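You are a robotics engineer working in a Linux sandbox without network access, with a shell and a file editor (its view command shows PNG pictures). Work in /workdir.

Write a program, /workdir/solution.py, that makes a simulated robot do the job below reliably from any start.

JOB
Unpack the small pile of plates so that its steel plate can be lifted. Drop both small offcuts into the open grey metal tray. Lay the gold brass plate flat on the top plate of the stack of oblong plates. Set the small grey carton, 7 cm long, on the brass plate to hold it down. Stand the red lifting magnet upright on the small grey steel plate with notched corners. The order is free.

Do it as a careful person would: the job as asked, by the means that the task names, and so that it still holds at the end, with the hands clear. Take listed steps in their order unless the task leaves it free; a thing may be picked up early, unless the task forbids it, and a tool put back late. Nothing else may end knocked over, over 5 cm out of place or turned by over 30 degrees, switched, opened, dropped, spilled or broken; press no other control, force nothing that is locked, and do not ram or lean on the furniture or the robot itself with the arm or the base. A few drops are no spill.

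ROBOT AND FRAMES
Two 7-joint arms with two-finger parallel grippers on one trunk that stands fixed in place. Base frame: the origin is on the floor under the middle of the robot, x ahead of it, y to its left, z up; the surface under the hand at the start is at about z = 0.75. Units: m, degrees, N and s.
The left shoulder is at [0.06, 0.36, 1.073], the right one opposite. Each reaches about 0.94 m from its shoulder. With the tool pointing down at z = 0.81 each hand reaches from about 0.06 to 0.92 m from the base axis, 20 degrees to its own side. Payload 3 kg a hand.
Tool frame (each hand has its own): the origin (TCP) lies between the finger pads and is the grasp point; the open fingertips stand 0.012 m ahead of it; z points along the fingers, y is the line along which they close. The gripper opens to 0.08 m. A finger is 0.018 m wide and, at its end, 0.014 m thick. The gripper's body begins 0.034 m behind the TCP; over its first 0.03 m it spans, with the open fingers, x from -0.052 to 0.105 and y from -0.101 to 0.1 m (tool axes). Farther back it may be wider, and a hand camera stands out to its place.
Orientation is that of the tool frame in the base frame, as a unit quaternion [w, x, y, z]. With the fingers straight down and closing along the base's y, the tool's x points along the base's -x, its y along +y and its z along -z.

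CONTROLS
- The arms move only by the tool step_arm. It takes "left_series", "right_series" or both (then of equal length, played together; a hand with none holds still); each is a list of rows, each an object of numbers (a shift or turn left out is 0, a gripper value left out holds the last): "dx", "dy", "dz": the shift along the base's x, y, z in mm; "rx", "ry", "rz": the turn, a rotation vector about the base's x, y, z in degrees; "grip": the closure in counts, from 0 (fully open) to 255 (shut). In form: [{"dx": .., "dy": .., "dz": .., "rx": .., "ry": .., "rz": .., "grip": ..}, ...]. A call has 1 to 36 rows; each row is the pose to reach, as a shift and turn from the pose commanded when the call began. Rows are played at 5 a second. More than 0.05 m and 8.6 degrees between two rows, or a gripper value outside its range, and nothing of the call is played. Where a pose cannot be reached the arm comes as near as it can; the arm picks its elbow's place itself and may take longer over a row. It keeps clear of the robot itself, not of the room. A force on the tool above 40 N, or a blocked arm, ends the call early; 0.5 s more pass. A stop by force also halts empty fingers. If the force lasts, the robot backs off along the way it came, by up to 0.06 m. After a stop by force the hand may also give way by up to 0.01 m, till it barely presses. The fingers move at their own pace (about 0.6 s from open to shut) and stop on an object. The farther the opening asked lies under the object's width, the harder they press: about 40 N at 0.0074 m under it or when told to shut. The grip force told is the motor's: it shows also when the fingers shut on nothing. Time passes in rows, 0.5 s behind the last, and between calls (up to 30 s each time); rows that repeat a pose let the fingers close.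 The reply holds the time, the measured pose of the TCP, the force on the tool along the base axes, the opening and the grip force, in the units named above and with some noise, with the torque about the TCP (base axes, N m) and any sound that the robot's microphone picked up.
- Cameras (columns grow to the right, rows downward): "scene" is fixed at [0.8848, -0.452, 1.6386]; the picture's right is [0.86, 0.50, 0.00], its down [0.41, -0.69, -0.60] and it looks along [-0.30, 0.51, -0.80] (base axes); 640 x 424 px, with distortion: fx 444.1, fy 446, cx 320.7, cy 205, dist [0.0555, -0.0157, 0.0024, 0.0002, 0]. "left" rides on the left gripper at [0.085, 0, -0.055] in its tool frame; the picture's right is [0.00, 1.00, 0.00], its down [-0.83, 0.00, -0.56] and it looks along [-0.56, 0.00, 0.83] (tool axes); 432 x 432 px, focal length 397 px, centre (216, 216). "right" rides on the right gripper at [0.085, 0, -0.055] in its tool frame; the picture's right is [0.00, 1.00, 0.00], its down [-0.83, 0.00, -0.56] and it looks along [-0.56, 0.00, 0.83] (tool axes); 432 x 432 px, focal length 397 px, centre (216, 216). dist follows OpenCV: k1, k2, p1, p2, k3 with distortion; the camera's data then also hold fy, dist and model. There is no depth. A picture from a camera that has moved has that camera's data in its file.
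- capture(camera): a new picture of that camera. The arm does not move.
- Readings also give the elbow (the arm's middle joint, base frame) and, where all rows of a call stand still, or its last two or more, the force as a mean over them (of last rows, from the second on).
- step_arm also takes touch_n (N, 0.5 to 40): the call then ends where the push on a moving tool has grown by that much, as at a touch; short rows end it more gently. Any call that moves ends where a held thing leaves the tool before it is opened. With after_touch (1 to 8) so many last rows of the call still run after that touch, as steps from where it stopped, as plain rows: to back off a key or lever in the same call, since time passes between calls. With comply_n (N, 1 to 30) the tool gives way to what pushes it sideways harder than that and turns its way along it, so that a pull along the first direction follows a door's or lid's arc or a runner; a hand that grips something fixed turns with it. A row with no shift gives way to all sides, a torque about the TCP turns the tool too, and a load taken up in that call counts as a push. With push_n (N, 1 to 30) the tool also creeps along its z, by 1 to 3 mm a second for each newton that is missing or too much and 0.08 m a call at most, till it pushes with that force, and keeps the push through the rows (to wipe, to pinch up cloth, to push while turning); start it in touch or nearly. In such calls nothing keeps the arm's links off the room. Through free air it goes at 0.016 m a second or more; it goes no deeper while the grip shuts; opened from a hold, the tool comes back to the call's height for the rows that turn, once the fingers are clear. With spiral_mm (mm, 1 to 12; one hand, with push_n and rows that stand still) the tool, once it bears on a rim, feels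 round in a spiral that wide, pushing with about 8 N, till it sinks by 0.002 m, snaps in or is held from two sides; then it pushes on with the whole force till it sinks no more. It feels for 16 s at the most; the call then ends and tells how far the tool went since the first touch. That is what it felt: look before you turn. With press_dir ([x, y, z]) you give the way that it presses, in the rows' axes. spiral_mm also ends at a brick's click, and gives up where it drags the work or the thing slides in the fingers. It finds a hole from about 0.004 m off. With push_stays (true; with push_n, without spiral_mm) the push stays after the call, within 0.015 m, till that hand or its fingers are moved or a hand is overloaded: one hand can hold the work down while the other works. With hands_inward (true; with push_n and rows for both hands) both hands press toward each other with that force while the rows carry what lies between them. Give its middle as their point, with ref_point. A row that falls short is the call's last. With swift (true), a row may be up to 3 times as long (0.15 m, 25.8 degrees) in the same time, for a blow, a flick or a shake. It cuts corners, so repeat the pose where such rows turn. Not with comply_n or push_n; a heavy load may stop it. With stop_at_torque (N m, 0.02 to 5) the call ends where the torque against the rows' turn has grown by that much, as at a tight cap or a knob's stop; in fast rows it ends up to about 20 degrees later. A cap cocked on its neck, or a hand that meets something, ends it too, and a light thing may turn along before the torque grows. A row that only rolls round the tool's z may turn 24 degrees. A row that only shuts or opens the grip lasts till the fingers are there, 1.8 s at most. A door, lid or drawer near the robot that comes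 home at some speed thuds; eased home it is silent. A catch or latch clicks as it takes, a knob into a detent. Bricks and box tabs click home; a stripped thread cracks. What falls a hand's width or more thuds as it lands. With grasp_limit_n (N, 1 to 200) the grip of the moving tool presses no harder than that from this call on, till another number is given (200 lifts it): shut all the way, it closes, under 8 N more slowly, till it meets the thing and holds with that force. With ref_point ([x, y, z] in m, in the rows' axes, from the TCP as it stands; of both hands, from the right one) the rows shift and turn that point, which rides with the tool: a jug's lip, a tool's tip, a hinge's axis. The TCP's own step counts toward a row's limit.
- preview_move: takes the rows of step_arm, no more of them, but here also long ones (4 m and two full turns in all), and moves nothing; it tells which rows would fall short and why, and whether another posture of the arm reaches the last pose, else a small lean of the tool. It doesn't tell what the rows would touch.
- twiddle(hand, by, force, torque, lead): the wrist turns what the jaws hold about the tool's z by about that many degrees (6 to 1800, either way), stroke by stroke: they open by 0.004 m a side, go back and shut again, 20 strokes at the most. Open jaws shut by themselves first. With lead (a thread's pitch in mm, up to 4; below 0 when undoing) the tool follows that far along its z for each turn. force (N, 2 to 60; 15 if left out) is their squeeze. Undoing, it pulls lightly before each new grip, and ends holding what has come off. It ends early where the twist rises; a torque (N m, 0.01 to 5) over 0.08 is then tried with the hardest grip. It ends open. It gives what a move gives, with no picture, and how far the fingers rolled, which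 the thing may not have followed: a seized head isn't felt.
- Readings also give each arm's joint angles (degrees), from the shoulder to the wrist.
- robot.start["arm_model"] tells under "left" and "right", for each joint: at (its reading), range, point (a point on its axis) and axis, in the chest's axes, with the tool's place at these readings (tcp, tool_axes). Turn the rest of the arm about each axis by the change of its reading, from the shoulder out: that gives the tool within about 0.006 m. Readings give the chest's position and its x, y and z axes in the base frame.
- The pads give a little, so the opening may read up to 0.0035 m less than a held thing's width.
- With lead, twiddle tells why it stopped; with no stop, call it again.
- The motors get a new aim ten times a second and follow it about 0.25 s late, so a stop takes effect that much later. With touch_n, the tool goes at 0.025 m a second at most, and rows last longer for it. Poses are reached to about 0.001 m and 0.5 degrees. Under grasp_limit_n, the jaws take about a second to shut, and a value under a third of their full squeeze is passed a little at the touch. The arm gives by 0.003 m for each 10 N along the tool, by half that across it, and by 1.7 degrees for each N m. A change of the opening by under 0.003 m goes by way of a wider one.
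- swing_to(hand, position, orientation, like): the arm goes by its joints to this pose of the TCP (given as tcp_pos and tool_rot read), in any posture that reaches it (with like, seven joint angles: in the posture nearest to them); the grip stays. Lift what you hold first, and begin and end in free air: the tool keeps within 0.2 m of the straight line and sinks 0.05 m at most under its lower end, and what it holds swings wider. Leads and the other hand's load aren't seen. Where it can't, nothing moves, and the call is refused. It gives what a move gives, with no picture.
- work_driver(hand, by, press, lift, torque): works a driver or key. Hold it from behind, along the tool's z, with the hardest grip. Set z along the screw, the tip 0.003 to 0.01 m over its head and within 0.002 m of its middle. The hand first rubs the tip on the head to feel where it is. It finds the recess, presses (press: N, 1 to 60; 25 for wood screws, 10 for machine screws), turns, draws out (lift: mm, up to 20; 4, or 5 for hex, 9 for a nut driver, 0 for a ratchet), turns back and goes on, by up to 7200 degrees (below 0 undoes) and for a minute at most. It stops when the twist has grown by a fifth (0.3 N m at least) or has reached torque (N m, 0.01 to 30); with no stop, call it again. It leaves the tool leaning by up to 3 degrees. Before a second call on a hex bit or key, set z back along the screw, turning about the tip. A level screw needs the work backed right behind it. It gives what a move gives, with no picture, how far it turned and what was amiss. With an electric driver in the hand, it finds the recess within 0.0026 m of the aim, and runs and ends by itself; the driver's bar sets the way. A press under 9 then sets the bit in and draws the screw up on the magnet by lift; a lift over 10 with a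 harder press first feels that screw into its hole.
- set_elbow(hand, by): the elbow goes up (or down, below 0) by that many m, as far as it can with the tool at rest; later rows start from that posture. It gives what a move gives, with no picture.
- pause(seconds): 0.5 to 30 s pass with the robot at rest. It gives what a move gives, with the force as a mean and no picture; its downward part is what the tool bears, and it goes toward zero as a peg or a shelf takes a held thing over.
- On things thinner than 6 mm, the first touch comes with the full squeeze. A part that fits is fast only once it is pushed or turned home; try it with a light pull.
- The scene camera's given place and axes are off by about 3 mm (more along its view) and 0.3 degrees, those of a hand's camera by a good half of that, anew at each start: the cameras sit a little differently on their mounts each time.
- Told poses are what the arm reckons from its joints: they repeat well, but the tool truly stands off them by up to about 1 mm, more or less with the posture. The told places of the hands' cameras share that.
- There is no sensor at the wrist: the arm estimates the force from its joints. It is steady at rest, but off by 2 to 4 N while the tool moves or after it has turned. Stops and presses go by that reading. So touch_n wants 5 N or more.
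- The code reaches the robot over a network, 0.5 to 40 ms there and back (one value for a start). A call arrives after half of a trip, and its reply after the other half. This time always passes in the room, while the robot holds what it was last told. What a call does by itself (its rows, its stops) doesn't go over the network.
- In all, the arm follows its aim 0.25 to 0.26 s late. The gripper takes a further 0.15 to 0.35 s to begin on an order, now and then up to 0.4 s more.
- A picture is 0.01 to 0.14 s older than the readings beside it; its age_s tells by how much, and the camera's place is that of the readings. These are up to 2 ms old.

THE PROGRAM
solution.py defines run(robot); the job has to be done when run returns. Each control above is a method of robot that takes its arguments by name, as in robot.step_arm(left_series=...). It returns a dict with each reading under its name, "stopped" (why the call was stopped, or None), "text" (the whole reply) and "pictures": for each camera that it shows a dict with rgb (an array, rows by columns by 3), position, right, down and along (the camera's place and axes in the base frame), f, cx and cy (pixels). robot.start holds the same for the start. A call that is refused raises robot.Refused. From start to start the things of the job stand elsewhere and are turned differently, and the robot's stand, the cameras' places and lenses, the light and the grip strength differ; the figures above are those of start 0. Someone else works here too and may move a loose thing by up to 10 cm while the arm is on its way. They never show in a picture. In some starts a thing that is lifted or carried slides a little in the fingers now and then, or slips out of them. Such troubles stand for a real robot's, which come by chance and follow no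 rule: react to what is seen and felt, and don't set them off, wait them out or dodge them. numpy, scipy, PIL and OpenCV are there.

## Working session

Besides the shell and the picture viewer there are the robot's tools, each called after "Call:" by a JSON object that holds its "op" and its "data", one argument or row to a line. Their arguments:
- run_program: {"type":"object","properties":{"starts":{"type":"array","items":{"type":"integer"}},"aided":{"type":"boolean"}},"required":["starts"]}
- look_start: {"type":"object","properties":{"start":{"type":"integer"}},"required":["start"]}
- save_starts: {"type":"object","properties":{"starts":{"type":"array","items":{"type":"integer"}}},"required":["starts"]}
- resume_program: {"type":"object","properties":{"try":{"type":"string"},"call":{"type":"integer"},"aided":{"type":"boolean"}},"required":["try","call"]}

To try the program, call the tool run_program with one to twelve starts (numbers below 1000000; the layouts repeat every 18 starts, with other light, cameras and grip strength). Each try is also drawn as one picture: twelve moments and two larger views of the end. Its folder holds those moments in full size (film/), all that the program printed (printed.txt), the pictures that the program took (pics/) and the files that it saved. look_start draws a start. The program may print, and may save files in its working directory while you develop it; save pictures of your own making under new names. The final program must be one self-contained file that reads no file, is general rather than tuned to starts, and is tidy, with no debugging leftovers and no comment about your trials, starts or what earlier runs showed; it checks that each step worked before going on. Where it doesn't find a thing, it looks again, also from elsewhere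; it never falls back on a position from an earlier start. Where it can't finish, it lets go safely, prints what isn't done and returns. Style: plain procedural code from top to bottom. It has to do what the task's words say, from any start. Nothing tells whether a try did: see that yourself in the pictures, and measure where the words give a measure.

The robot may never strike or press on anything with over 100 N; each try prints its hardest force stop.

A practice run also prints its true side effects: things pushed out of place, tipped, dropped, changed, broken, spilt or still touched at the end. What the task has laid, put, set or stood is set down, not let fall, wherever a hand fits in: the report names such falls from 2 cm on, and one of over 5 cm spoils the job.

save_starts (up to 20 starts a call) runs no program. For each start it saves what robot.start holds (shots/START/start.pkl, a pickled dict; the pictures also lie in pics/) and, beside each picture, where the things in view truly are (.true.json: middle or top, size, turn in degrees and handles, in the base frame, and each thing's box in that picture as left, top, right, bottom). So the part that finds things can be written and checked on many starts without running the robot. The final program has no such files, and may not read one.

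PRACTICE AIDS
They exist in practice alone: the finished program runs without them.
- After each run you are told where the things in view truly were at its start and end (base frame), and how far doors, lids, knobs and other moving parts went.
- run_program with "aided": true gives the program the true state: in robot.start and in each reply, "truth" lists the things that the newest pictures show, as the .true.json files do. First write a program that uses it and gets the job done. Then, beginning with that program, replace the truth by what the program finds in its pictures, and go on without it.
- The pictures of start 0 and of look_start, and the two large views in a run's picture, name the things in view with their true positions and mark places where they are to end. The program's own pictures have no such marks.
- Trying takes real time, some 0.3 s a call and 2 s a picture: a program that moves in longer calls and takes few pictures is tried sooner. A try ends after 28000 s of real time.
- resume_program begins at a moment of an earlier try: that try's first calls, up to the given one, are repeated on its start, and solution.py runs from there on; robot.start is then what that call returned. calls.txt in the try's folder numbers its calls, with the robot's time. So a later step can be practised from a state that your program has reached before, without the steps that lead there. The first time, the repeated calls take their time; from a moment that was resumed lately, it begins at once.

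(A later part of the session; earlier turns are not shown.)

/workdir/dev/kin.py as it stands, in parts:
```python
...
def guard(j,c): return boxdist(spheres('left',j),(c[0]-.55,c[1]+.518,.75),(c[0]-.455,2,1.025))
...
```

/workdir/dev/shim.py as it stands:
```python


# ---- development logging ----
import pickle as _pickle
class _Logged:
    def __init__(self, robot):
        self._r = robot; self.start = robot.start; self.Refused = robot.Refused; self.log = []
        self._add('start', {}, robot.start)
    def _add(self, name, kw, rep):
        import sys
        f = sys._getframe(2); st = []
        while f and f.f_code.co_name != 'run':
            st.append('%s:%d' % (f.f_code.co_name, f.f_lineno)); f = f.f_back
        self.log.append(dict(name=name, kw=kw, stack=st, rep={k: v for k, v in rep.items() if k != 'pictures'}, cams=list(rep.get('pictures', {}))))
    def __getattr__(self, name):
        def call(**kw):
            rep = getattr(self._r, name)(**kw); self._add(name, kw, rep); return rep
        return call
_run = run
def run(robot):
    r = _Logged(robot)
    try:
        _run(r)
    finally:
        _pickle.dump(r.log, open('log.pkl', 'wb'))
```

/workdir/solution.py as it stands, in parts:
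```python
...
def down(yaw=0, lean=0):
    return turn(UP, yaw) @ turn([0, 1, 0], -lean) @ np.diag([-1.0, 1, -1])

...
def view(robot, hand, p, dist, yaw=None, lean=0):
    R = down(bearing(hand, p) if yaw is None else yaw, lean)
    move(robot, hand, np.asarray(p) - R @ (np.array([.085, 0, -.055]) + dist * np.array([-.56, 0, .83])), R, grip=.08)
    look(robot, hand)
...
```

View /workdir/dev/o.png

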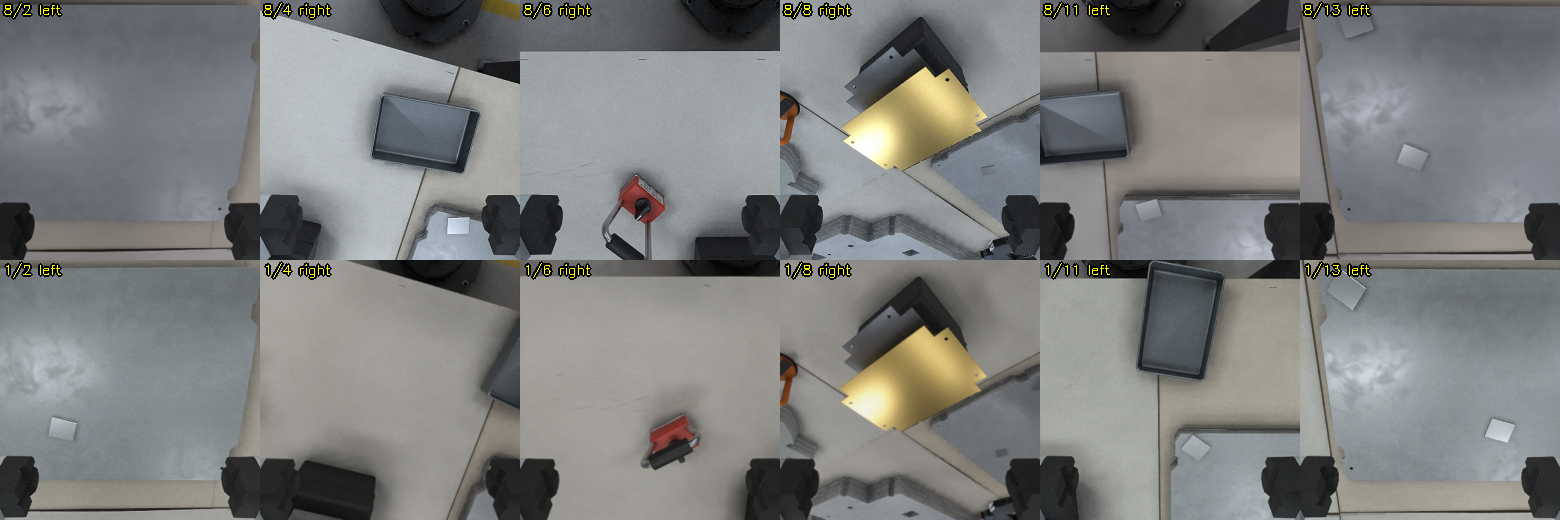

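```bash
cd /workdir; cat > dev/prog.py <<'E'
"""Unpacks the pile of plates.

The offcuts go into the tray, the brass plate onto the stack, the carton onto the brass plate and
the magnet onto the steel plate. Things are found by their outlines and colours in the pictures of
the hand cameras. A thing is a dict of kind, at (the middle of its foot), yaw and score; a pose of
a hand is [x, y, z, yaw, lean, roll], with all angles 0 for fingers straight down. Units: m, degrees.
"""
import cv2
import numpy as np
from scipy.spatial.transform import Rotation

# ---------------------------------------------------------------- the robot

SHOULDER = {'left': np.array([0.06, 0.36]), 'right': np.array([0.06, -0.36])}
REST = {'left': np.array([0.55, 0.5, 1.12, 0, 0, 0]), 'right': np.array([0.45, -0.55, 1.12, 0, 0, 0])}
FINGERS_DOWN = Rotation.from_euler('y', 180, degrees=True)
CAMERA = np.array([0.085, 0, -0.055])
CAMERA_AXES = np.array([[0, 1, 0], [-0.827, 0, -0.562], [-0.562, 0, 0.827]])
WRIST, WRIST_REACH = np.array([0, 0, -0.207]), 0.77
HAND_POINTS = np.array(
    [[x, y, z] for x in np.linspace(-0.052, 0.105, 5) for y in np.linspace(-0.101, 0.101, 7) for z in (-0.034, -0.1)]
    + [[x, y, 0.012] for x in (-0.01, 0.01) for y in (-0.05, 0, 0.05)])
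RAISE = np.array([0, 0, 1.0, 0, 0, 0])

# ---------------------------------------------------------------- the things

TABLE = 0.75
TRAY_FLOOR, STACK_TOP, STEEL_TOP, PILE_TOP = TABLE + np.array([0.004, 0.027, 0.136, 0.181])
GRIP_BAR = np.array([0, 0.0295, 0.125])  # the middle of the magnet's handle, from its foot
TOE = np.array([0, -0.0245, 0])  # the edge of its foot that is lowest when it hangs
HANG = 16.5  # its tilt when it hangs by the handle
LOOKOUTS = np.array([[0.73, 0.5, TABLE], [0.73, 0.24, TABLE], [0.47, 0.2, TABLE], [0.46, 0, TABLE],
                     [0.46, -0.2, TABLE], [0.46, -0.4, TABLE], [0.5, -0.6, TABLE], [0.7, -0.4, TABLE],
                     [0.75, -0.15, STEEL_TOP], [0.7, 0.04, TABLE]])
RED, GOLD, TAN, DARK, SHOWN = 2, 3, 4, 5, 6  # layers of a picture


def outline(length, width, height, notch=0.0, shift=0.0):
    """The edges (height, u0, v0, u1, v1) of a rectangle, with notched corners if asked."""
    a, b = length / 2, width / 2
    edges = []
    for s in (-1, 1):
        edges.append((height, notch - a, s * b + shift, a - notch, s * b + shift))
        edges.append((height, s * a, notch - b + shift, s * a, b - notch + shift))
        for t in (-1, 1) if notch else ():
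            u, v = s * (a - notch), t * (b - notch)
            edges += [(height, u, v, s * a, v), (height, u, v, u, t * b)]
    return edges


# bulk: the room that it takes; levels: what it may rest on; patches: (layer, weight, height, u0, v0, u1, v1);
# cell, step, period: the grid of places and yaws that is searched; sure: the least score of a true match;
# grip, grip_turn, opening, hover: where, how and from how far above it is grasped.
KINDS = {
    'offcut': dict(bulk=(0.04, 0.034, 0.003), levels=(STACK_TOP, TABLE, TRAY_FLOOR),
                   edges=outline(0.0395, 0.0335, 0.003), patches=[],
                   cell=0.0015, step=7.5, period=180, sure=0.45,
                   grip=(0, 0, 0.012), grip_turn=90, opening=0.06, hover=0.055),
    'brass': dict(bulk=(0.2, 0.14, 0.001), levels=(PILE_TOP, STACK_TOP, TABLE),
                  edges=outline(0.2, 0.14, 0.001, notch=0.02),
                  patches=[(GOLD, 0.2, 0.001, -0.08, -0.065, 0.08, 0.065)],
                  cell=0.003, step=4, period=180, sure=0.52),
    'steel': dict(bulk=(0.2, 0.16, 0.001), levels=(STEEL_TOP,),
                  edges=outline(0.2, 0.14, 0, notch=0.02), patches=[],
                  cell=0.003, step=4, period=180, sure=0.35),
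    'stack': dict(bulk=(0.548, 0.33, 0.027), levels=(TABLE,),
                  edges=outline(0.548, 0.33, 0.027), patches=[],
                  cell=0.005, step=2, period=180, sure=0.4),
    'tray': dict(bulk=(0.16, 0.11, 0.04), levels=(TABLE,),
                 edges=outline(0.158, 0.108, 0.04),
                 patches=[(DARK, 0.2, 0.04, -0.075, s * 0.042, 0.075, s * 0.051) for s in (-1, 1)]
                 + [(DARK, 0.2, 0.04, s * 0.067, -0.05, s * 0.076, 0.05) for s in (-1, 1)]
                 + [(DARK, -0.8, 0.04, -0.11, -0.085, 0.11, 0.085)],
                 cell=0.003, step=5, period=180, sure=0.75),
    'carton': dict(bulk=(0.07, 0.06, 0.045), levels=(STEEL_TOP, STACK_TOP, TABLE, TRAY_FLOOR),
                   edges=outline(0.069, 0.059, 0.045) + outline(0.069, 0.025, 0.045)[::2],
                   patches=[(TAN, 0.6, 0.045, -0.033, -0.01, 0.033, 0.01)]
                   + [(TAN, -0.3, 0.045, -0.033, s * 0.015, 0.033, s * 0.027) for s in (-1, 1)],
                   cell=0.002, step=6, period=180, sure=0.9,
                   grip=(0, 0, 0.024), grip_turn=180, opening=0.08, hover=0.06),
    'magnet': dict(bulk=(0.1, 0.08, 0.136), levels=(TABLE, STEEL_TOP),
                   edges=[e for e in outline(0.072, 0.047, 0.044) if e[2] < 0]
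                   + outline(0.063, 0.0205, GRIP_BAR[2], shift=GRIP_BAR[1])[::2],
                   patches=[(RED, 0.25, 0.044, s * 0.018, -0.021, s * 0.035, 0.012) for s in (-1, 1)]
                   + [(RED, -0.2, 0.05, -0.009, -0.015, 0.009, 0.004), (DARK, 0.15, GRIP_BAR[2], -0.028, 0.021, 0.028, 0.038)],
                   cell=0.0025, step=7.5, period=360, sure=0.95,
                   grip=GRIP_BAR - [0, 0, 0.0155], grip_turn=180, opening=0.06, hover=0.05),
}

now = {}  # the robot's latest readings
things = {}  # the things as last seen
expected = {}  # where to look first for each kind


class Miss(Exception):
    """An attempt went wrong and can be made again."""


class Stuck(Exception):
    """A step cannot be done as things stand."""


# ---------------------------------------------------------------- geometry

def spin(yaw):
    return Rotation.from_euler('z', yaw, degrees=True).as_matrix()


def wrap(angle, period):
    return (angle + period / 2) % period - period / 2


def apart(a, b):
    return np.hypot(a[0] - b[0], a[1] - b[1])


def bearing(hand, point):
    x, y = point[:2] - SHOULDER[hand]
    return np.degrees(np.arctan2(y, x))


def point_on(thing, offset):
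    return thing['at'] + spin(thing['yaw']) @ offset


def over(kind, point, margin=0.0):
    """Whether a point lies above the thing of that kind, at least margin inside its border."""
    if kind not in things:
        return False
    offset = (point - things[kind]['at']) @ spin(things[kind]['yaw'])
    return all(np.abs(offset[:2]) < np.array(KINDS[kind]['bulk'][:2]) / 2 - margin)


def borne(kind, point):
    """Whether there is something for a thing to rest on at this place and height."""
    for support, level in (('stack', STACK_TOP), ('tray', TRAY_FLOOR)):
        if support != kind and over(support, point):
            return point[2] == level
    return point[2] == TABLE or (point[2] >= STEEL_TOP and ('steel' not in things or over('steel', point)))


def rotation(pose):
    return Rotation.from_euler('ZYX', pose[3:] * [1, -1, 1], degrees=True) * FINGERS_DOWN


def pose_for(point, angles, offset=(0, 0, 0)):
    """The pose at which the place offset of the tool frame lies at the point."""
    pose = np.r_[point, angles].astype(float)
    pose[:3] -= rotation(pose).apply(offset)
    return pose


def clearances(pose):
    """How far the hand at this pose is from each known thing, and from the guard before the stack."""
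    boxes = [(t['at'], t['yaw'], KINDS[kind]['bulk']) for kind, t in things.items()]
    if 'stack' in things:
        boxes.append((things['stack']['at'] + [-0.49, 0.29, 0], 0, (0.1, 0.6, 0.275)))
    points = pose[:3] + rotation(pose).apply(HAND_POINTS)
    gaps = [1.0]
    for at, yaw, bulk in boxes:
        local = (points - at) @ spin(yaw)
        beyond = np.c_[np.abs(local[:, :2]), local[:, 2]] - np.multiply(bulk, [0.5, 0.5, 1])
        gaps.append(np.min(np.linalg.norm(np.maximum(beyond, 0), axis=1) + np.minimum(beyond.max(1), 0)))
    return np.array(gaps)


def awkwardness(hand, pose):
    """The cost of a pose: nearness to things, a wrist out of reach and, less so, turn and lean."""
    crowding = np.sum(np.maximum(0.025 - clearances(pose), 0) ** 2) / 0.025
    stretch = apart(pose[:3] + rotation(pose).apply(WRIST), SHOULDER[hand]) - WRIST_REACH
    return crowding + max(stretch, 0) + 1e-5 * abs(pose[3] - bearing(hand, pose)) + 5e-4 * abs(pose[4])


# ---------------------------------------------------------------- seeing

def take_picture(robot, hand):
    """A hand's picture as layers (brightness, hue, colour cues, what the fingers leave free), with its projection."""
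    shot = robot.capture(camera=hand)['pictures'][hand]
    lens = np.array([[shot['f'], 0, shot['cx'] - 0.5], [0, shot.get('fy', shot['f']), shot['cy'] - 0.5], [0, 0, 1]])
    rgb = np.asarray(shot['rgb'], np.float32)
    shown = np.ones(rgb.shape[:2], np.float32)
    if 'dist' in shot:
        rgb, shown = (cv2.undistort(a, lens, np.asarray(shot['dist'], float)) for a in (rgb, shown))
    for side in (-1, 1):
        finger = np.array([[x, side * (now[hand + '_finger_gap'] / 2 + y), z] for x in (-0.011, 0.011)
                           for y, z in ((-0.003, 0.014), (0.016, 0.014), (0, -0.02), (0.03, -0.02))])
        pixels = (finger - CAMERA) @ CAMERA_AXES.T @ lens.T
        cv2.fillConvexPoly(shown, cv2.convexHull((pixels[:, :2] / pixels[:, 2:]).astype(np.int32)), 0)
    tone = np.log(rgb + 20)
    r, g, b = np.moveaxis(cv2.GaussianBlur(tone, (0, 0), 0.7), 2, 0)
    cues = [(r - g - 0.7 * np.maximum(g - b, 0) - 0.15) / 0.25, (g - b - 0.2) / 0.2, (r - b + 0.2) / 0.7,
            (np.percentile(g, 70) - g - 0.3) / 0.5]
    layers = np.dstack([tone.mean(2), 0.5 * (r - b), np.clip(np.dstack(cues), 0, 1), shown]).astype(np.float32)
    axes = np.array([shot['right'], shot['down'], shot['along']], float)
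    return dict(layers=layers, eye=np.asarray(shot['position'], float), view=lens @ axes, f=shot['f'])


def plan_view(picture, middle, yaw, cell, half):
    """A picture's layers on a level grid; the first two then tell of edges along u and along v."""
    u, v = cell * spin(yaw).T[:2]
    warp = picture['view'] @ np.column_stack([u, v, middle - half * (u + v) - picture['eye']])
    flags = cv2.INTER_LINEAR | cv2.WARP_INVERSE_MAP
    maps = [m for part in picture['parts'] for m in cv2.split(cv2.warpPerspective(part, warp, (2 * half + 1,) * 2, flags=flags))]
    shown = cv2.erode((maps[SHOWN] > 0.99).astype(np.float32), np.ones((5, 5)))
    slope, smooth = np.array([-0.5, 0, 0.5]), np.ones(7) / 7
    dv, du = (cv2.magnitude(*(cv2.sepFilter2D(m, -1, *kernels) for m in maps[:2])) * shown
              for kernels in ((smooth, slope), (slope, smooth)))
    for k, (across, along, way) in enumerate(((dv, du, 1), (du, dv, -1))):
        clutter = np.maximum(cv2.morphologyEx(across, cv2.MORPH_OPEN, np.ones((7, 1)[::way])), 1.5 * along)
        edge = np.maximum(across - clutter, 0) / (0.008 + cv2.dilate(across, np.ones((5, 1)[::way])))
        maps[k] = 0.3 * edge + 0.7 * cv2.dilate(edge, np.ones((3, 1)[::way]))
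    return [m * shown for m in maps]


def box_mean(total, box, cell, pad, n):
    """The mean over a box (u0, v0, u1, v1) about each of n by n cells, from an integral image."""
    u0, u1 = sorted(pad + int(round(u / cell)) for u in box[0::2])
    v0, v1 = sorted(pad + int(round(v / cell)) for v in box[1::2])
    rows = total[v1 + 1:v1 + 1 + n] - total[v0:v0 + n]
    return (rows[:, u1 + 1:u1 + 1 + n] - rows[:, u0:u0 + n]) / ((u1 - u0 + 1) * (v1 - v0 + 1))


def match(pictures, kind, middle, reach, yaws, cell):
    """The matches of a kind on the level of middle, best first. A good one has all its edges and its colours."""
    edges, patches = KINDS[kind]['edges'], KINDS[kind]['patches']
    features = [(int(e[1] == e[3]), None, *e) for e in edges] + patches
    pad, span = int(np.abs([f[3:] for f in features]).max() / cell) + 4, int(reach / cell)
    n = 2 * span + 1
    blurred = []
    for p in pictures:
        blur = np.clip(0.5 * cell * p['f'] / np.linalg.norm(middle - p['eye']), 0.5, 4)
        blurred.append(dict(p, parts=[cv2.GaussianBlur(p['layers'][..., k:k + 4], (0, 0), blur) for k in (0, 4)]))
    found = []
    for yaw in yaws:
        colour, edge = np.zeros((2, n, n))
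        for height in {f[2] for f in features}:
            level = [f for f in features if f[2] == height]
            views = [plan_view(p, middle + [0, 0, height], yaw, cell, span + pad) for p in blurred]
            totals = {k: cv2.integral(sum(v[k] for v in views)) for k in {SHOWN} | {f[0] for f in level}}
            for layer, weight, _, *box in level:
                mean = box_mean(totals[layer], box, cell, pad, n) / np.maximum(box_mean(totals[SHOWN], box, cell, pad, n), 0.7)
                if weight:
                    colour += weight * mean
                else:
                    edge += np.log(mean + 0.03)
        score = colour + np.exp(edge / len(edges))
        peaks = np.argwhere(score >= cv2.dilate(score, np.ones((15, 15))))
        for v, u in peaks[np.argsort(-score[tuple(peaks.T)])[:6]]:
            found.append(dict(kind=kind, at=middle + spin(yaw) @ [u - span, v - span, 0] * cell, yaw=yaw, score=score[v, u]))
    return sorted(found, key=lambda t: -t['score'])


def detect(pictures, kind, near, reach):
    """The things of a kind that the pictures show within about reach of a point, the surest first."""
    model = KINDS[kind]
    cell, step = model['cell'], model['step']
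    found = []
    for level in model['levels']:
        rough = []
        for t in match(pictures, kind, np.r_[near[:2], level], reach, np.arange(0, model['period'], step), cell):
            if len(rough) < 3 and t['score'] > 0.6 * model['sure'] and borne(kind, t['at']):
                if all(apart(t['at'], other['at']) > 0.025 for other in rough):
                    rough.append(t)
        for t in rough:
            found.append(match(pictures, kind, t['at'], 3 * cell, t['yaw'] + np.linspace(-step, step, 11), 0.65 * cell)[0])
    return sorted((t for t in found if t['score'] > model['sure']), key=lambda t: -t['score'])


# ---------------------------------------------------------------- moving

def pose_of(hand):
    w, x, y, z = now[hand + '_tool_rot']
    angles = (Rotation.from_quat([x, y, z, w]) * FINGERS_DOWN).as_euler('ZYX', degrees=True)
    return np.r_[now[hand + '_tcp_pos'], angles * [1, -1, 1]]


def pinches(hand):
    return now[hand + '_finger_force'] > 5 and now[hand + '_finger_gap'] > 0.0003


def bears_weight(hand):
    return now[hand + '_finger_force'] > 5 and now[hand + '_ft_force'][2] < -4


def set_fingers(robot, hand, gap):
    now.update(robot.step_arm(**{hand + '_series': [{'grip': int(round(255 * (1 - gap / 0.08)))}]}))


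def move(robot, hand, goal, speed=0.22, touch=None):
    """Moves a hand straight to a pose. With touch (N) it stops at a contact, and tells whether it did."""
    start, loaded = pose_of(hand), pinches(hand)
    way = goal - start
    count = 1 + int(max(5 * np.linalg.norm(way[:3]) / speed, np.abs(way[3:]).sum() / min(8, 60 * speed)))
    for part in np.array_split(np.linspace(start, goal, count + 1)[1:], 1 + count // 22):
        steps = [np.r_[1000 * (p - start)[:3], (rotation(p) * rotation(start).inv()).as_rotvec(degrees=True)] for p in part]
        rows = [dict(zip(('dx', 'dy', 'dz', 'rx', 'ry', 'rz'), map(float, step))) for step in steps]
        now.update(robot.step_arm(**{hand + '_series': rows}, **({'touch_n': touch} if touch else {})))
        if loaded and not pinches(hand):
            raise Miss('the load slipped out of the fingers')
        if now['stopped'] and touch:
            return True
        if now['stopped']:
            raise Miss(now['stopped'])
        start = part[-1]
    return False


def travel(robot, hand, goal, speed=0.22, lowest=TABLE + 0.17):
    """Moves a hand up, across and down to a pose, high enough to clear what is on the way."""
    start = pose_of(hand)
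    up, across = start.copy(), goal.copy()
    for height in np.arange(lowest, TABLE + 0.4, 0.02):
        up[2], across[2] = max(start[2], height), max(goal[2], height)
        if min(clearances(p).min() for p in np.linspace(up, across, 20)) > 0.03:
            break
    for last, pose in ((start, up), (up, across), (across, goal)):
        if np.any(np.abs(pose - last) > [0.003, 0.003, 0.003, 1, 1, 1]):
            move(robot, hand, pose, speed)


def give_way_to(robot, hand):
    other = 'right' if hand == 'left' else 'left'
    if apart(pose_of(other), REST[other]) > 0.02:
        travel(robot, other, REST[other])


def ease_shoulder(robot, hand):
    """Shares the arm's turn between its first and third joints, which keeps the shoulder off the guard."""
    joints = list(now[hand + '_joint angles'])
    if abs(joints[0] - joints[2]) > 30:
        joints[0] = joints[2] = (joints[0] + joints[2]) / 2
        now.update(robot.swing_to(hand=hand, position=now[hand + '_tcp_pos'], orientation=now[hand + '_tool_rot'], like=joints))


def let_go(robot):
    """Sets down what the hands still hold and opens them."""
    for hand in SHOULDER:
        if pinches(hand) or bears_weight(hand):
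            pose = pose_of(hand)
            move(robot, hand, pose + RAISE * (TABLE - pose[2]), speed=0.025, touch=6)
        if now[hand + '_finger_force'] > 5:
            set_fingers(robot, hand, min(now[hand + '_finger_gap'] + 0.03, 0.08))


# ---------------------------------------------------------------- finding and grasping

def look_at(robot, point, hand=None, distance=0.42, twist=0):
    """Points a hand's camera, by default the nearer one, at a point and takes a picture."""
    hand = hand or min(SHOULDER, key=lambda h: apart(point, SHOULDER[h]))
    angles = [bearing(hand, point) + twist, np.interp(apart(point, SHOULDER[hand]), [0.6, 0.82], [-20, 0]), 0]
    for extra in np.arange(0, 0.2, 0.03):
        pose = pose_for(point, angles, CAMERA + (distance + extra) * CAMERA_AXES[2])
        if clearances(pose).min() > 0.04:
            break
    give_way_to(robot, hand)
    travel(robot, hand, pose)
    if not pinches(hand):
        ease_shoulder(robot, hand)
        if now[hand + '_finger_gap'] < 0.075:
            set_fingers(robot, hand, 0.08)
    return take_picture(robot, hand)


def find(robot, kind, hand=None, wanted=lambda thing: True):
    """Looks for a thing where it is expected, then all over the table, then again from other sides."""
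    for twist in (0, 35):
        views = [(point, None, 0.42) for point in LOOKOUTS]
        views.sort(key=lambda view: apart(view[0], expected.get(kind, pose_of('right'))))
        if kind in expected:
            views.insert(0, (expected[kind], hand, 0.34))
        for point, viewer, distance in views:
            picture = look_at(robot, point, viewer, distance, twist)
            for thing in filter(wanted, detect([picture], kind, point, 0.5 * distance)):
                things[kind], expected[kind] = dict(thing, picture=picture), thing['at']
                return things[kind]
    raise Stuck('the %s is not to be seen' % kind)


def find_squarely(robot, kind, hand=None):
    """Finds a thing, and looks once more if the camera was not pointed at it."""
    aim = expected.get(kind)
    thing = find(robot, kind, hand)
    return thing if aim is not None and apart(aim, thing['at']) < 0.03 else find(robot, kind, hand)


def close_in(robot, hand, thing, bound_for=None):
    """Brings the open hand just above a thing and looks again. Returns the thing and the pose that grasps it."""
    kind, model = thing['kind'], KINDS[thing['kind']]
    del things[kind]
    grip = point_on(thing, model['grip'])
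    places = [grip] if bound_for is None else [grip, bound_for + model['grip']]
    ahead = np.mean([bearing(hand, place) for place in places])
    turns = wrap(thing['yaw'] + np.arange(0, 360, model['grip_turn']) - ahead, 360)
    leans = (0,) if kind == 'magnet' else (0, 10, -10, 20, -20)
    angles = min(([ahead + turn, lean, 0] for turn in turns if abs(turn) <= 100 for lean in leans),
                 key=lambda angles: sum(awkwardness(hand, pose_for(place, angles)) for place in places))
    things[kind] = thing
    give_way_to(robot, hand)
    set_fingers(robot, hand, model['opening'])
    travel(robot, hand, pose_for(grip, angles, [0, 0, model['hover']]))
    seen = detect([take_picture(robot, hand)], kind, thing['at'], 0.02)
    turn = wrap(seen[0]['yaw'] - thing['yaw'], model['grip_turn']) if seen else 0
    if not seen or abs(turn) > 15:
        raise Miss('the %s is no longer as it was seen' % kind)
    angles[0] += turn
    grip = point_on(seen[0], model['grip'])
    move(robot, hand, pose_for(grip, angles, [0, 0, model['hover'] - 0.005]))
    return seen[0], pose_for(grip, angles)


def pinch(robot, hand, kind, narrowest, widest):
    """Shuts the fingers on a thing and checks by their gap that they have it."""
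    set_fingers(robot, hand, 0)
    if not (pinches(hand) and narrowest < now[hand + '_finger_gap'] < widest):
        set_fingers(robot, hand, KINDS[kind]['opening'])
        raise Miss('the fingers did not get the %s' % kind)
    del things[kind]


# ---------------------------------------------------------------- the steps
# Each looks first and returns True if it finds its work done; otherwise it does the next piece of it.

def survey(robot):
    """Finds the stack, the pile, the magnet and the tray."""
    pictures = []
    for point in LOOKOUTS:
        if 'stack' in things:
            break
        pictures.append(look_at(robot, point))
        for stack in detect(pictures, 'stack', LOOKOUTS[1], 0.3)[:1] if len(pictures) > 2 else []:
            things['stack'] = stack
    if 'stack' not in things:
        raise Stuck('the stack is not to be seen')
    for kind in ('magnet', 'brass', 'tray'):
        if kind not in things:
            find(robot, kind)
    if 'steel' not in things:
        expected['steel'] = expected['carton'] = np.r_[things['brass']['at'][:2], STEEL_TOP]
        things['steel'] = dict(at=expected['steel'], yaw=things['brass']['yaw'] + 90)
    return True


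def offcuts_in_tray(robot):
    tray = find_squarely(robot, 'tray', 'left')
    return [t for t in detect([tray['picture']], 'offcut', tray['at'], 0.08) if over('tray', t['at'])]


def drop_offcuts(robot):
    """Takes an offcut to the tray with the left hand."""
    if len(offcuts_in_tray(robot)) >= 2:
        return True
    expected.setdefault('offcut', things['stack']['at'] + [0, -0.1, 0])
    offcut = find(robot, 'offcut', 'left', lambda thing: not over('tray', thing['at']))
    offcut, grasp = close_in(robot, 'left', offcut)
    move(robot, 'left', grasp + RAISE * 0.012, speed=0.1)
    move(robot, 'left', grasp - RAISE * 0.01, speed=0.01, touch=6)
    pinch(robot, 'left', 'offcut', 0.027, 0.046)
    move(robot, 'left', grasp + RAISE * 0.04, speed=0.1)

    inside = offcuts_in_tray(robot)
    ends = [point_on(things['tray'], [u, 0, 0.042]) for u in (-0.028, 0.028)]
    if inside:
        ends = [max(ends, key=lambda end: apart(end, inside[0]['at']))]
    drop = min((pose_for(end, [bearing('left', end) + turn, lean, 0]) for end in ends
                for turn in range(-90, 91, 15) for lean in (0, 15)), key=lambda pose: awkwardness('left', pose))
    travel(robot, 'left', drop + RAISE * 0.025)
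    move(robot, 'left', drop, speed=0.025, touch=8)
    set_fingers(robot, 'left', 0.052)
    return False


def lay_brass(robot):
    """Takes the brass plate by its edge from the side, carries it level and tips it onto the stack."""
    brass, stack = find_squarely(robot, 'brass'), things['stack']
    corners = [point_on(brass, [u, v, 0]) for u in (-0.09, 0.09) for v in (-0.06, 0.06)]
    if brass['at'][2] == STACK_TOP and all(over('stack', corner) for corner in corners):
        return True
    if brass['at'][2] != PILE_TOP:
        raise Stuck('the brass plate lies where the fingers cannot get under it')

    yaw = wrap(brass['yaw'], 180)
    out = np.r_[spin(yaw)[:, 1], 0, 0, 0]
    grasp = pose_for(brass['at'], [yaw, 0, -80]) + out * 0.063 + RAISE * 0.001
    give_way_to(robot, 'left')
    set_fingers(robot, 'left', 0.024)
    travel(robot, 'left', grasp + out * 0.1 + RAISE * 0.08, lowest=grasp[2] + 0.08)
    move(robot, 'left', grasp + out * 0.04)
    move(robot, 'left', grasp, speed=0.025, touch=8)
    if apart(pose_of('left'), grasp) < 0.006:
        set_fingers(robot, 'left', 0)
    if not pinches('left'):
        move(robot, 'left', grasp + out * 0.08)
        raise Miss('the fingers did not get the brass plate')
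    move(robot, 'left', pose_for(grasp[:3], [yaw, 0, -93]) + out * 0.016 + RAISE * 0.03, speed=0.05)

    yaw = wrap(stack['yaw'] + 90, 180)
    out = np.r_[spin(yaw)[:, 1], 0, 0, 0]
    expected['brass'] = np.r_[stack['at'][:2], STACK_TOP]
    far_edge = expected['brass'] - out[:3] * 0.06
    move(robot, 'left', pose_for(far_edge, [yaw, 0, -93]) + out * 0.133 + RAISE * 0.125, speed=0.12)
    for tilt in (12, 24, 33):
        pose = pose_for(far_edge, [yaw, 0, tilt - 90], [0, 0, 0.133])
        pose[2] += max(0, STACK_TOP + 0.015 - pose[2] - rotation(pose).apply(HAND_POINTS)[:, 2].min())
        move(robot, 'left', pose, speed=0.08)
    move(robot, 'left', pose_for(far_edge, [yaw, 0, 36 - 90], [0, 0, 0.133]) - RAISE * 0.002, speed=0.02, touch=6)

    # The near edge rides down on the lower finger, which is drawn out last.
    for gap in (0.01, 0.04, 0.08):
        set_fingers(robot, 'left', gap)
    for tilt, slope in ((45, np.radians(14)), (55, np.radians(9))):
        near_edge = far_edge + 0.14 * (out * np.cos(slope) + RAISE * np.sin(slope))[:3]
        pose = pose_for(near_edge, [yaw, 0, tilt - 90], [0, 0.04, 0])
        move(robot, 'left', pose, speed=0.04)
    move(robot, 'left', pose + out * 0.03, speed=0.03)
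    move(robot, 'left', pose + out * 0.03 + RAISE * 0.15)
    return False


def set_carton(robot):
    """Sets the carton on the brass plate; out of the left hand's reach, the right one first puts it on the stack's corner."""
    if things['brass']['at'][2] != STACK_TOP:
        raise Stuck('the brass plate is not on the stack')
    carton = find(robot, 'carton')
    if over('brass', carton['at'], 0.04):
        return True
    if carton['at'][2] < STEEL_TOP and apart(carton['at'], SHOULDER['left']) < WRIST_REACH:
        hand, goal = 'left', things['brass']['at']
    else:
        corners = [point_on(things['stack'], [u, v, STACK_TOP - TABLE]) for u in (-0.215, 0.215) for v in (-0.115, 0.115)]
        hand, goal = 'right', min(corners, key=lambda corner: apart(corner, SHOULDER['right']))
    carton, grasp = close_in(robot, hand, carton, goal)
    move(robot, hand, grasp, speed=0.025, touch=8)
    if pose_of(hand)[2] > grasp[2] + 0.008:
        raise Miss('the fingers met something beside the carton')
    pinch(robot, hand, 'carton', 0.053, 0.066)
    place = grasp + np.r_[goal - carton['at'], 0, 0, 0]
    travel(robot, hand, place + RAISE * 0.025, speed=0.12, lowest=max(grasp[2], place[2]) + 0.04)
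    move(robot, hand, place - RAISE * 0.01, speed=0.015, touch=6)
    set_fingers(robot, hand, 0.08)
    move(robot, hand, place + RAISE * 0.07, speed=0.1)
    things['carton'], expected['carton'] = dict(carton, at=goal), goal
    return False


def hook_pose(magnet, yaw, tilt):
    """The pose of the fingers under the handle while the magnet is tipped that far onto its toe."""
    bar = TOE + Rotation.from_euler('x', tilt, degrees=True).apply(GRIP_BAR - TOE)
    return pose_for(point_on(magnet, bar), [yaw, 0, 0], [0, 0, -0.0185])


def stand_magnet(robot):
    """Carries the magnet to the steel plate, hanging from the right hand's fingers shut under its handle."""
    if things['brass']['at'][2] == PILE_TOP or expected['carton'][2] == STEEL_TOP:
        raise Stuck('the steel plate is still covered')
    magnet = find(robot, 'magnet', 'right')
    if magnet['at'][2] == STEEL_TOP and over('steel', magnet['at'], 0.05):
        return True
    steel = find(robot, 'steel', 'right')
    magnet, grasp = close_in(robot, 'right', magnet)
    move(robot, 'right', grasp, speed=0.025, touch=8)
    if pose_of('right')[2] > grasp[2] + 0.003:
        raise Miss('the fingers met something beside the handle')
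    set_fingers(robot, 'right', 0)
    for tilt in (HANG / 2, HANG):
        move(robot, 'right', hook_pose(magnet, grasp[3], tilt) + RAISE * 0.002, speed=0.05)
    move(robot, 'right', hook_pose(magnet, grasp[3], HANG) + RAISE * 0.02, speed=0.05)
    if not bears_weight('right'):
        raise Miss('the fingers did not get the magnet')
    del things['magnet']

    yaw = wrap(steel['yaw'], 90)
    placed = dict(magnet, at=steel['at'], yaw=magnet['yaw'] + yaw - grasp[3])
    above = hook_pose(placed, yaw, HANG) + RAISE * 0.035
    travel(robot, 'right', above, speed=0.08, lowest=above[2])
    move(robot, 'right', above - RAISE * 0.037, speed=0.025, touch=20)
    for tilt in (HANG / 2, 0):
        move(robot, 'right', hook_pose(placed, yaw, tilt) - RAISE * 0.002, speed=0.04)
    set_fingers(robot, 'right', KINDS['magnet']['opening'])
    move(robot, 'right', hook_pose(placed, yaw, 0) + RAISE * 0.06, speed=0.1)
    things['magnet'], expected['magnet'] = placed, placed['at']
    return False


def accomplish(robot, step):
    """Repeats a step until it finds its work done. Returns None, or what stands in the way."""
    trouble = 'it did not come right'
    for _ in range(10):
        try:
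            let_go(robot)
            if step(robot):
                return None
        except (Miss, robot.Refused) as error:
            trouble = str(error)
            print('Trying again:', trouble)
        except Stuck as error:
            return str(error)
    return trouble


def stand_back(robot):
    for hand in SHOULDER:
        give_way_to(robot, hand)
    return True


def run(robot):
    now.update(robot.start)
    things.clear()
    expected.clear()
    job = {'offcuts into the tray': drop_offcuts, 'brass plate onto the stack': lay_brass,
           'carton onto the brass plate': set_carton, 'magnet onto the steel plate': stand_magnet}
    troubles = dict.fromkeys(job, accomplish(robot, survey))
    if not any(troubles.values()):
        # The second round checks that everything still holds, and mends what does not.
        for _ in range(2):
            troubles = {name: accomplish(robot, step) for name, step in job.items()}
    troubles['hands clear'] = accomplish(robot, stand_back)
    for name, trouble in troubles.items():
        print('Not done: %s (%s)' % (name, trouble) if trouble else 'Done: %s' % name)
E
cat > dev/shim2.py <<'E'


_detect = detect
_DET = []
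def detect(pictures, kind, near, reach):
    sure = KINDS[kind]['sure']
    r = _detect(pictures, kind, near, reach)
    if _CUR: _CUR[0].log[-1].setdefault('det', []).append((kind, reach, [dict(t) for t in r]))
    return r
_CUR = []
_init = _Logged.__init__
def _init2(self, robot):
    _init(self, robot); _CUR[:] = [self]
_Logged.__init__ = _init2
_print = print
def print(*a):
    _print('[%d t%.0f]' % (len(_CUR[0].log) - 1, now['clock']), *a)
E
cat dev/prog.py dev/shim.py dev/shim2.py > solution.py; python3 -c "import solution"; python3 -c "import scipy;print(scipy.__version__)"
```

```text
1.16.1
```

Call:
{"op": "run_program", "data": {
  "starts": [0,1,10,15],
  "aided": true
}}

```text
start 0: the program ran to its end; ended at 271 s after 187 calls; force stops 0; side effects: none; picture: runs/007_start0/film.png
truly, at the start (base frame, m): aluminium offcut middle [0.576, 0.327, 0.778], turned -98.0 degrees; scrap tray middle [0.412, 0.018, 0.77], turned 105.0 degrees; aluminium offcut middle [0.711, 0.221, 0.778], turned 150.0 degrees; brass cover plate middle [0.73, -0.15, 0.932], turned 0.0 degrees; oblong aluminium plate middle [0.716, 0.377, 0.775], turned -90.0 degrees; lifting magnet middle [0.559, -0.157, 0.818], turned 9.0 degrees; steel cover plate middle [0.73, -0.15, 0.886], turned -90.0 degrees; lifting magnet switch middle [0.561, -0.17, 0.809], turned to 0.0 degrees (shut 0.0, open 90.0); square carton middle [0.73, -0.15, 0.862], turned -90.0 degrees; tall tool case middle [0.73, -0.15, 0.795], turned -90.0 degrees; oblong aluminium plate middle [0.716, 0.377, 0.772], turned -90.0 degrees; oblong aluminium plate middle [0.716, 0.376, 0.769], turned -90.0 degrees; oblong aluminium plate middle [0.716, 0.376, 0.763], turned -90.0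 degrees; oblong aluminium plate middle [0.716, 0.377, 0.76], turned -90.0 degrees; oblong aluminium plate middle [0.717, 0.378, 0.757], turned -90.0 degrees; oblong aluminium plate middle [0.716, 0.377, 0.754], turned -90.0 degrees
truly, at the end (base frame, m): aluminium offcut middle [0.405, 0.043, 0.755], turned -133.0 degrees; scrap tray middle [0.412, 0.018, 0.77], turned 105.0 degrees; aluminium offcut middle [0.419, -0.011, 0.755], turned 134.0 degrees; brass cover plate middle [0.717, 0.367, 0.777], turned 0.0 degrees; oblong aluminium plate middle [0.716, 0.377, 0.775], turned -90.0 degrees; small carton middle [0.715, 0.365, 0.8], turned -90.0 degrees; lifting magnet middle [0.73, -0.143, 0.954], turned 0.0 degrees; steel cover plate middle [0.73, -0.15, 0.886], turned -90.0 degrees; oblong aluminium plate middle [0.716, 0.377, 0.772], turned -90.0 degrees; oblong aluminium plate middle [0.716, 0.376, 0.769], turned -90.0 degrees; oblong aluminium plate middle [0.716, 0.376, 0.763], turned -90.0 degrees; oblong aluminium plate middle [0.716, 0.377, 0.76], turned -90.0 degrees; oblong aluminium plate middle [0.717, 0.377, 0.757], turned -90.0 degrees; oblong aluminium plate middle [0.716, 0.377, 0.754], turned -90.0 degrees; oblong aluminium plate middle [0.716, 0.376, 0.751], turned -90.0 degrees
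truly, parts that move: lifting magnet switch turns from 0 (shut) to 90 (open) degrees: 0 at the start, 0 to 0 on the way, 0 at the end; suction lifter lever turns from 0 (shut) to 55 (open) degrees: -0 at the start, -0 to -0 on the way, -0 at the end
[187 t271] Done: offcuts into the tray
[187 t271] Done: brass plate onto the stack
[187 t271] Done: carton onto the brass plate
[187 t271] Done: magnet onto the steel plate
[187 t271] Done: hands clear

start 1: the program ran to its end; ended at 288 s after 188 calls; force stops 0; side effects: none; picture: runs/007_start1/film.png
truly, at the start (base frame, m): aluminium offcut middle [0.576, 0.196, 0.778], turned -127.0 degrees; scrap tray middle [0.37, 0.164, 0.77], turned 171.0 degrees; aluminium offcut middle [0.781, 0.418, 0.778], turned 74.0 degrees; brass cover plate middle [0.73, -0.1, 0.932], turned 0.0 degrees; oblong aluminium plate middle [0.716, 0.427, 0.775], turned -90.0 degrees; lifting magnet middle [0.555, -0.323, 0.818], turned 119.0 degrees; steel cover plate middle [0.73, -0.1, 0.886], turned -90.0 degrees; square carton middle [0.73, -0.1, 0.862], turned -90.0 degrees; lifting magnet switch middle [0.566, -0.317, 0.809], turned to 0.0 degrees (shut 0.0, open 90.0); tall tool case middle [0.73, -0.1, 0.795], turned -90.0 degrees
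truly, at the end (base frame, m): aluminium offcut middle [0.341, 0.17, 0.755], turned -124.0 degrees; scrap tray middle [0.37, 0.164, 0.77], turned 171.0 degrees; brass cover plate middle [0.72, 0.425, 0.777], turned 0.0 degrees; oblong aluminium plate middle [0.716, 0.427, 0.775], turned -90.0 degrees; small carton middle [0.721, 0.425, 0.8], turned -90.0 degrees; lifting magnet middle [0.729, -0.106, 0.954], turned 180.0 degrees; steel cover plate middle [0.73, -0.1, 0.886], turned -90.0 degrees; oblong aluminium plate middle [0.716, 0.427, 0.772], turned -90.0 degrees; oblong aluminium plate middle [0.716, 0.426, 0.769], turned -90.0 degrees; oblong aluminium plate middle [0.716, 0.427, 0.766], turned -90.0 degrees; oblong aluminium plate middle [0.716, 0.426, 0.763], turned -90.0 degrees; oblong aluminium plate middle [0.716, 0.427, 0.76], turned -90.0 degrees; oblong aluminium plate middle [0.717, 0.427, 0.757], turned -90.0 degrees; oblong aluminium plate middle [0.716, 0.427, 0.754], turned -90.0 degrees; oblong aluminium plate middle [0.716, 0.426, 0.751], turned -90.0 degrees
truly, parts that move: lifting magnet switch turns from 0 (shut) to 90 (open) degrees: 0 at the start, 0 to 0 on the way, 0 at the end; suction lifter lever turns from 0 (shut) to 55 (open) degrees: -0 at the start, -0 to -0 on the way, -0 at the end
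[58 t90] Trying again: the load slipped out of the fingers
[188 t288] Done: offcuts into the tray
[188 t288] Done: brass plate onto the stack
[188 t288] Done: carton onto the brass plate
[188 t288] Done: magnet onto the steel plate
[188 t288] Done: hands clear

start 10: the program ran to its end; ended at 410 s after 261 calls; force stops 0; side effects: none; picture: runs/007_start10/film.png
truly, at the start (base frame, m): aluminium offcut middle [0.718, 0.168, 0.778], turned 0.0 degrees; scrap tray middle [0.59, -0.198, 0.77], turned 92.0 degrees; aluminium offcut middle [0.842, 0.314, 0.778], turned 7.0 degrees; brass cover plate middle [0.78, -0.2, 0.932], turned 0.0 degrees; oblong aluminium plate middle [0.765, 0.327, 0.775], turned -90.0 degrees; lifting magnet middle [0.439, -0.249, 0.818], turned 5.0 degrees; steel cover plate middle [0.78, -0.2, 0.886], turned -90.0 degrees; lifting magnet switch middle [0.44, -0.262, 0.809], turned to 0.0 degrees (shut 0.0, open 90.0); oblong aluminium plate middle [0.766, 0.327, 0.772], turned -90.0 degrees; oblong aluminium plate middle [0.766, 0.326, 0.769], turned -90.0 degrees; square carton middle [0.78, -0.2, 0.862], turned -90.0 degrees; oblong aluminium plate middle [0.766, 0.328, 0.766], turned -90.0 degrees; oblong aluminium plate middle [0.766, 0.326, 0.763], turned -90.0 degrees; oblong aluminium plate middle [0.766, 0.327, 0.76], turned -90.0 degrees; oblong aluminium plate middle [0.767, 0.328, 0.757], turned -90.0 degrees; oblong aluminium plate middle [0.766, 0.327, 0.754], turned -90.0 degrees
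truly, at the end (base frame, m): aluminium offcut middle [0.589, -0.17, 0.755], turned 15.0 degrees; scrap tray middle [0.59, -0.198, 0.77], turned 92.0 degrees; aluminium offcut middle [0.593, -0.222, 0.755], turned -21.0 degrees; brass cover plate middle [0.76, 0.331, 0.777], turned 5.0 degrees; oblong aluminium plate middle [0.766, 0.327, 0.775], turned -90.0 degrees; small carton middle [0.756, 0.327, 0.8], turned -89.0 degrees; lifting magnet middle [0.779, -0.193, 0.954], turned 0.0 degrees; steel cover plate middle [0.78, -0.2, 0.886], turned -90.0 degrees; oblong aluminium plate middle [0.766, 0.327, 0.772], turned -90.0 degrees; oblong aluminium plate middle [0.766, 0.326, 0.769], turned -90.0 degrees; oblong aluminium plate middle [0.766, 0.328, 0.766], turned -90.0 degrees
truly, parts that move: lifting magnet switch turns from 0 (shut) to 90 (open) degrees: 0 at the start, 0 to 0 on the way, 0 at the end; suction lifter lever turns from 0 (shut) to 55 (open) degrees: -0 at the start, -0 to -0 on the way, -0 at the end
[81 t128] Trying again: the load slipped out of the fingers
[108 t166] Trying again: the load slipped out of the fingers
[109 t166] Trying again: stopped in row 1 (left hand): the held thing left the tool; the commanded pose is now the measured one
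[128 t192] Trying again: the load slipped out of the fingers
[150 t228] Trying again: the load slipped out of the fingers
[168 t264] Trying again: stopped in row 11 (left hand): the arm was blocked (forearm on something outside); the commanded pose is now the measured one
[185 t288] Trying again: the load slipped out of the fingers
[186 t289] Trying again: stopped in row 3 (right hand): the held thing left the tool; the commanded pose is now the measured one
[261 t410] Done: offcuts into the tray
[261 t410] Done: brass plate onto the stack
[261 t410] Done: carton onto the brass plate
[261 t410] Done: magnet onto the steel plate
[261 t410] Done: hands clear

start 15: the program ran to its end; ended at 263 s after 170 calls; force stops 0; side effects: none; picture: runs/007_start15/film.png
truly, at the start (base frame, m): aluminium offcut middle [0.728, 0.219, 0.778], turned -97.0 degrees; scrap tray middle [0.387, -0.175, 0.77], turned 69.0 degrees; aluminium offcut middle [0.601, 0.286, 0.778], turned -69.0 degrees; brass cover plate middle [0.73, -0.2, 0.932], turned 0.0 degrees; oblong aluminium plate middle [0.716, 0.327, 0.775], turned -90.0 degrees; small carton middle [0.73, -0.2, 0.909], turned -90.0 degrees; lifting magnet middle [0.552, -0.263, 0.818], turned 134.0 degrees; steel cover plate middle [0.73, -0.2, 0.886], turned -90.0 degrees; square carton middle [0.73, -0.2, 0.862], turned -90.0 degrees; lifting magnet switch middle [0.562, -0.254, 0.809], turned to 0.0 degrees (shut 0.0, open 90.0); tall tool case middle [0.73, -0.2, 0.795], turned -90.0 degrees; oblong aluminium plate middle [0.716, 0.327, 0.772], turned -90.0 degrees; oblong aluminium plate middle [0.716, 0.326, 0.769], turned -90.0 degrees; oblong aluminium plate middle [0.716, 0.327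, 0.766], turned -90.0 degrees; oblong aluminium plate middle [0.716, 0.326, 0.763], turned -90.0 degrees; oblong aluminium plate middle [0.716, 0.327, 0.76], turned -90.0 degrees
truly, at the end (base frame, m): aluminium offcut middle [0.376, -0.207, 0.755], turned -153.0 degrees; scrap tray middle [0.387, -0.175, 0.77], turned 69.0 degrees; aluminium offcut middle [0.396, -0.149, 0.755], turned -146.0 degrees; brass cover plate middle [0.716, 0.321, 0.777], turned 0.0 degrees; oblong aluminium plate middle [0.716, 0.327, 0.775], turned -90.0 degrees; small carton middle [0.717, 0.32, 0.8], turned -90.0 degrees; lifting magnet middle [0.73, -0.207, 0.954], turned 180.0 degrees; steel cover plate middle [0.73, -0.2, 0.886], turned -90.0 degrees; oblong aluminium plate middle [0.716, 0.327, 0.772], turned -90.0 degrees; oblong aluminium plate middle [0.716, 0.326, 0.769], turned -90.0 degrees; oblong aluminium plate middle [0.716, 0.327, 0.766], turned -90.0 degrees; oblong aluminium plate middle [0.716, 0.326, 0.763], turned -90.0 degrees; oblong aluminium plate middle [0.716, 0.327, 0.76], turned -90.0 degrees; oblong aluminium plate middle [0.717, 0.327, 0.757], turned -90.0 degrees; oblong aluminium plate middle [0.716, 0.327, 0.754], turned -90.0 degrees; oblong aluminium plate middle [0.716, 0.326, 0.751], turned -90.0 degrees
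truly, parts that move: lifting magnet switch turns from 0 (shut) to 90 (open) degrees: 0 at the start, 0 to 0 on the way, 0 at the end; suction lifter lever turns from 0 (shut) to 55 (open) degrees: -0 at the start, -0 to -0 on the way, -0 at the end
[44 t63] Trying again: the load slipped out of the fingers
[170 t263] Done: offcuts into the tray
[170 t263] Done: brass plate onto the stack
[170 t263] Done: carton onto the brass plate
[170 t263] Done: magnet onto the steel plate
[170 t263] Done: hands clear
```

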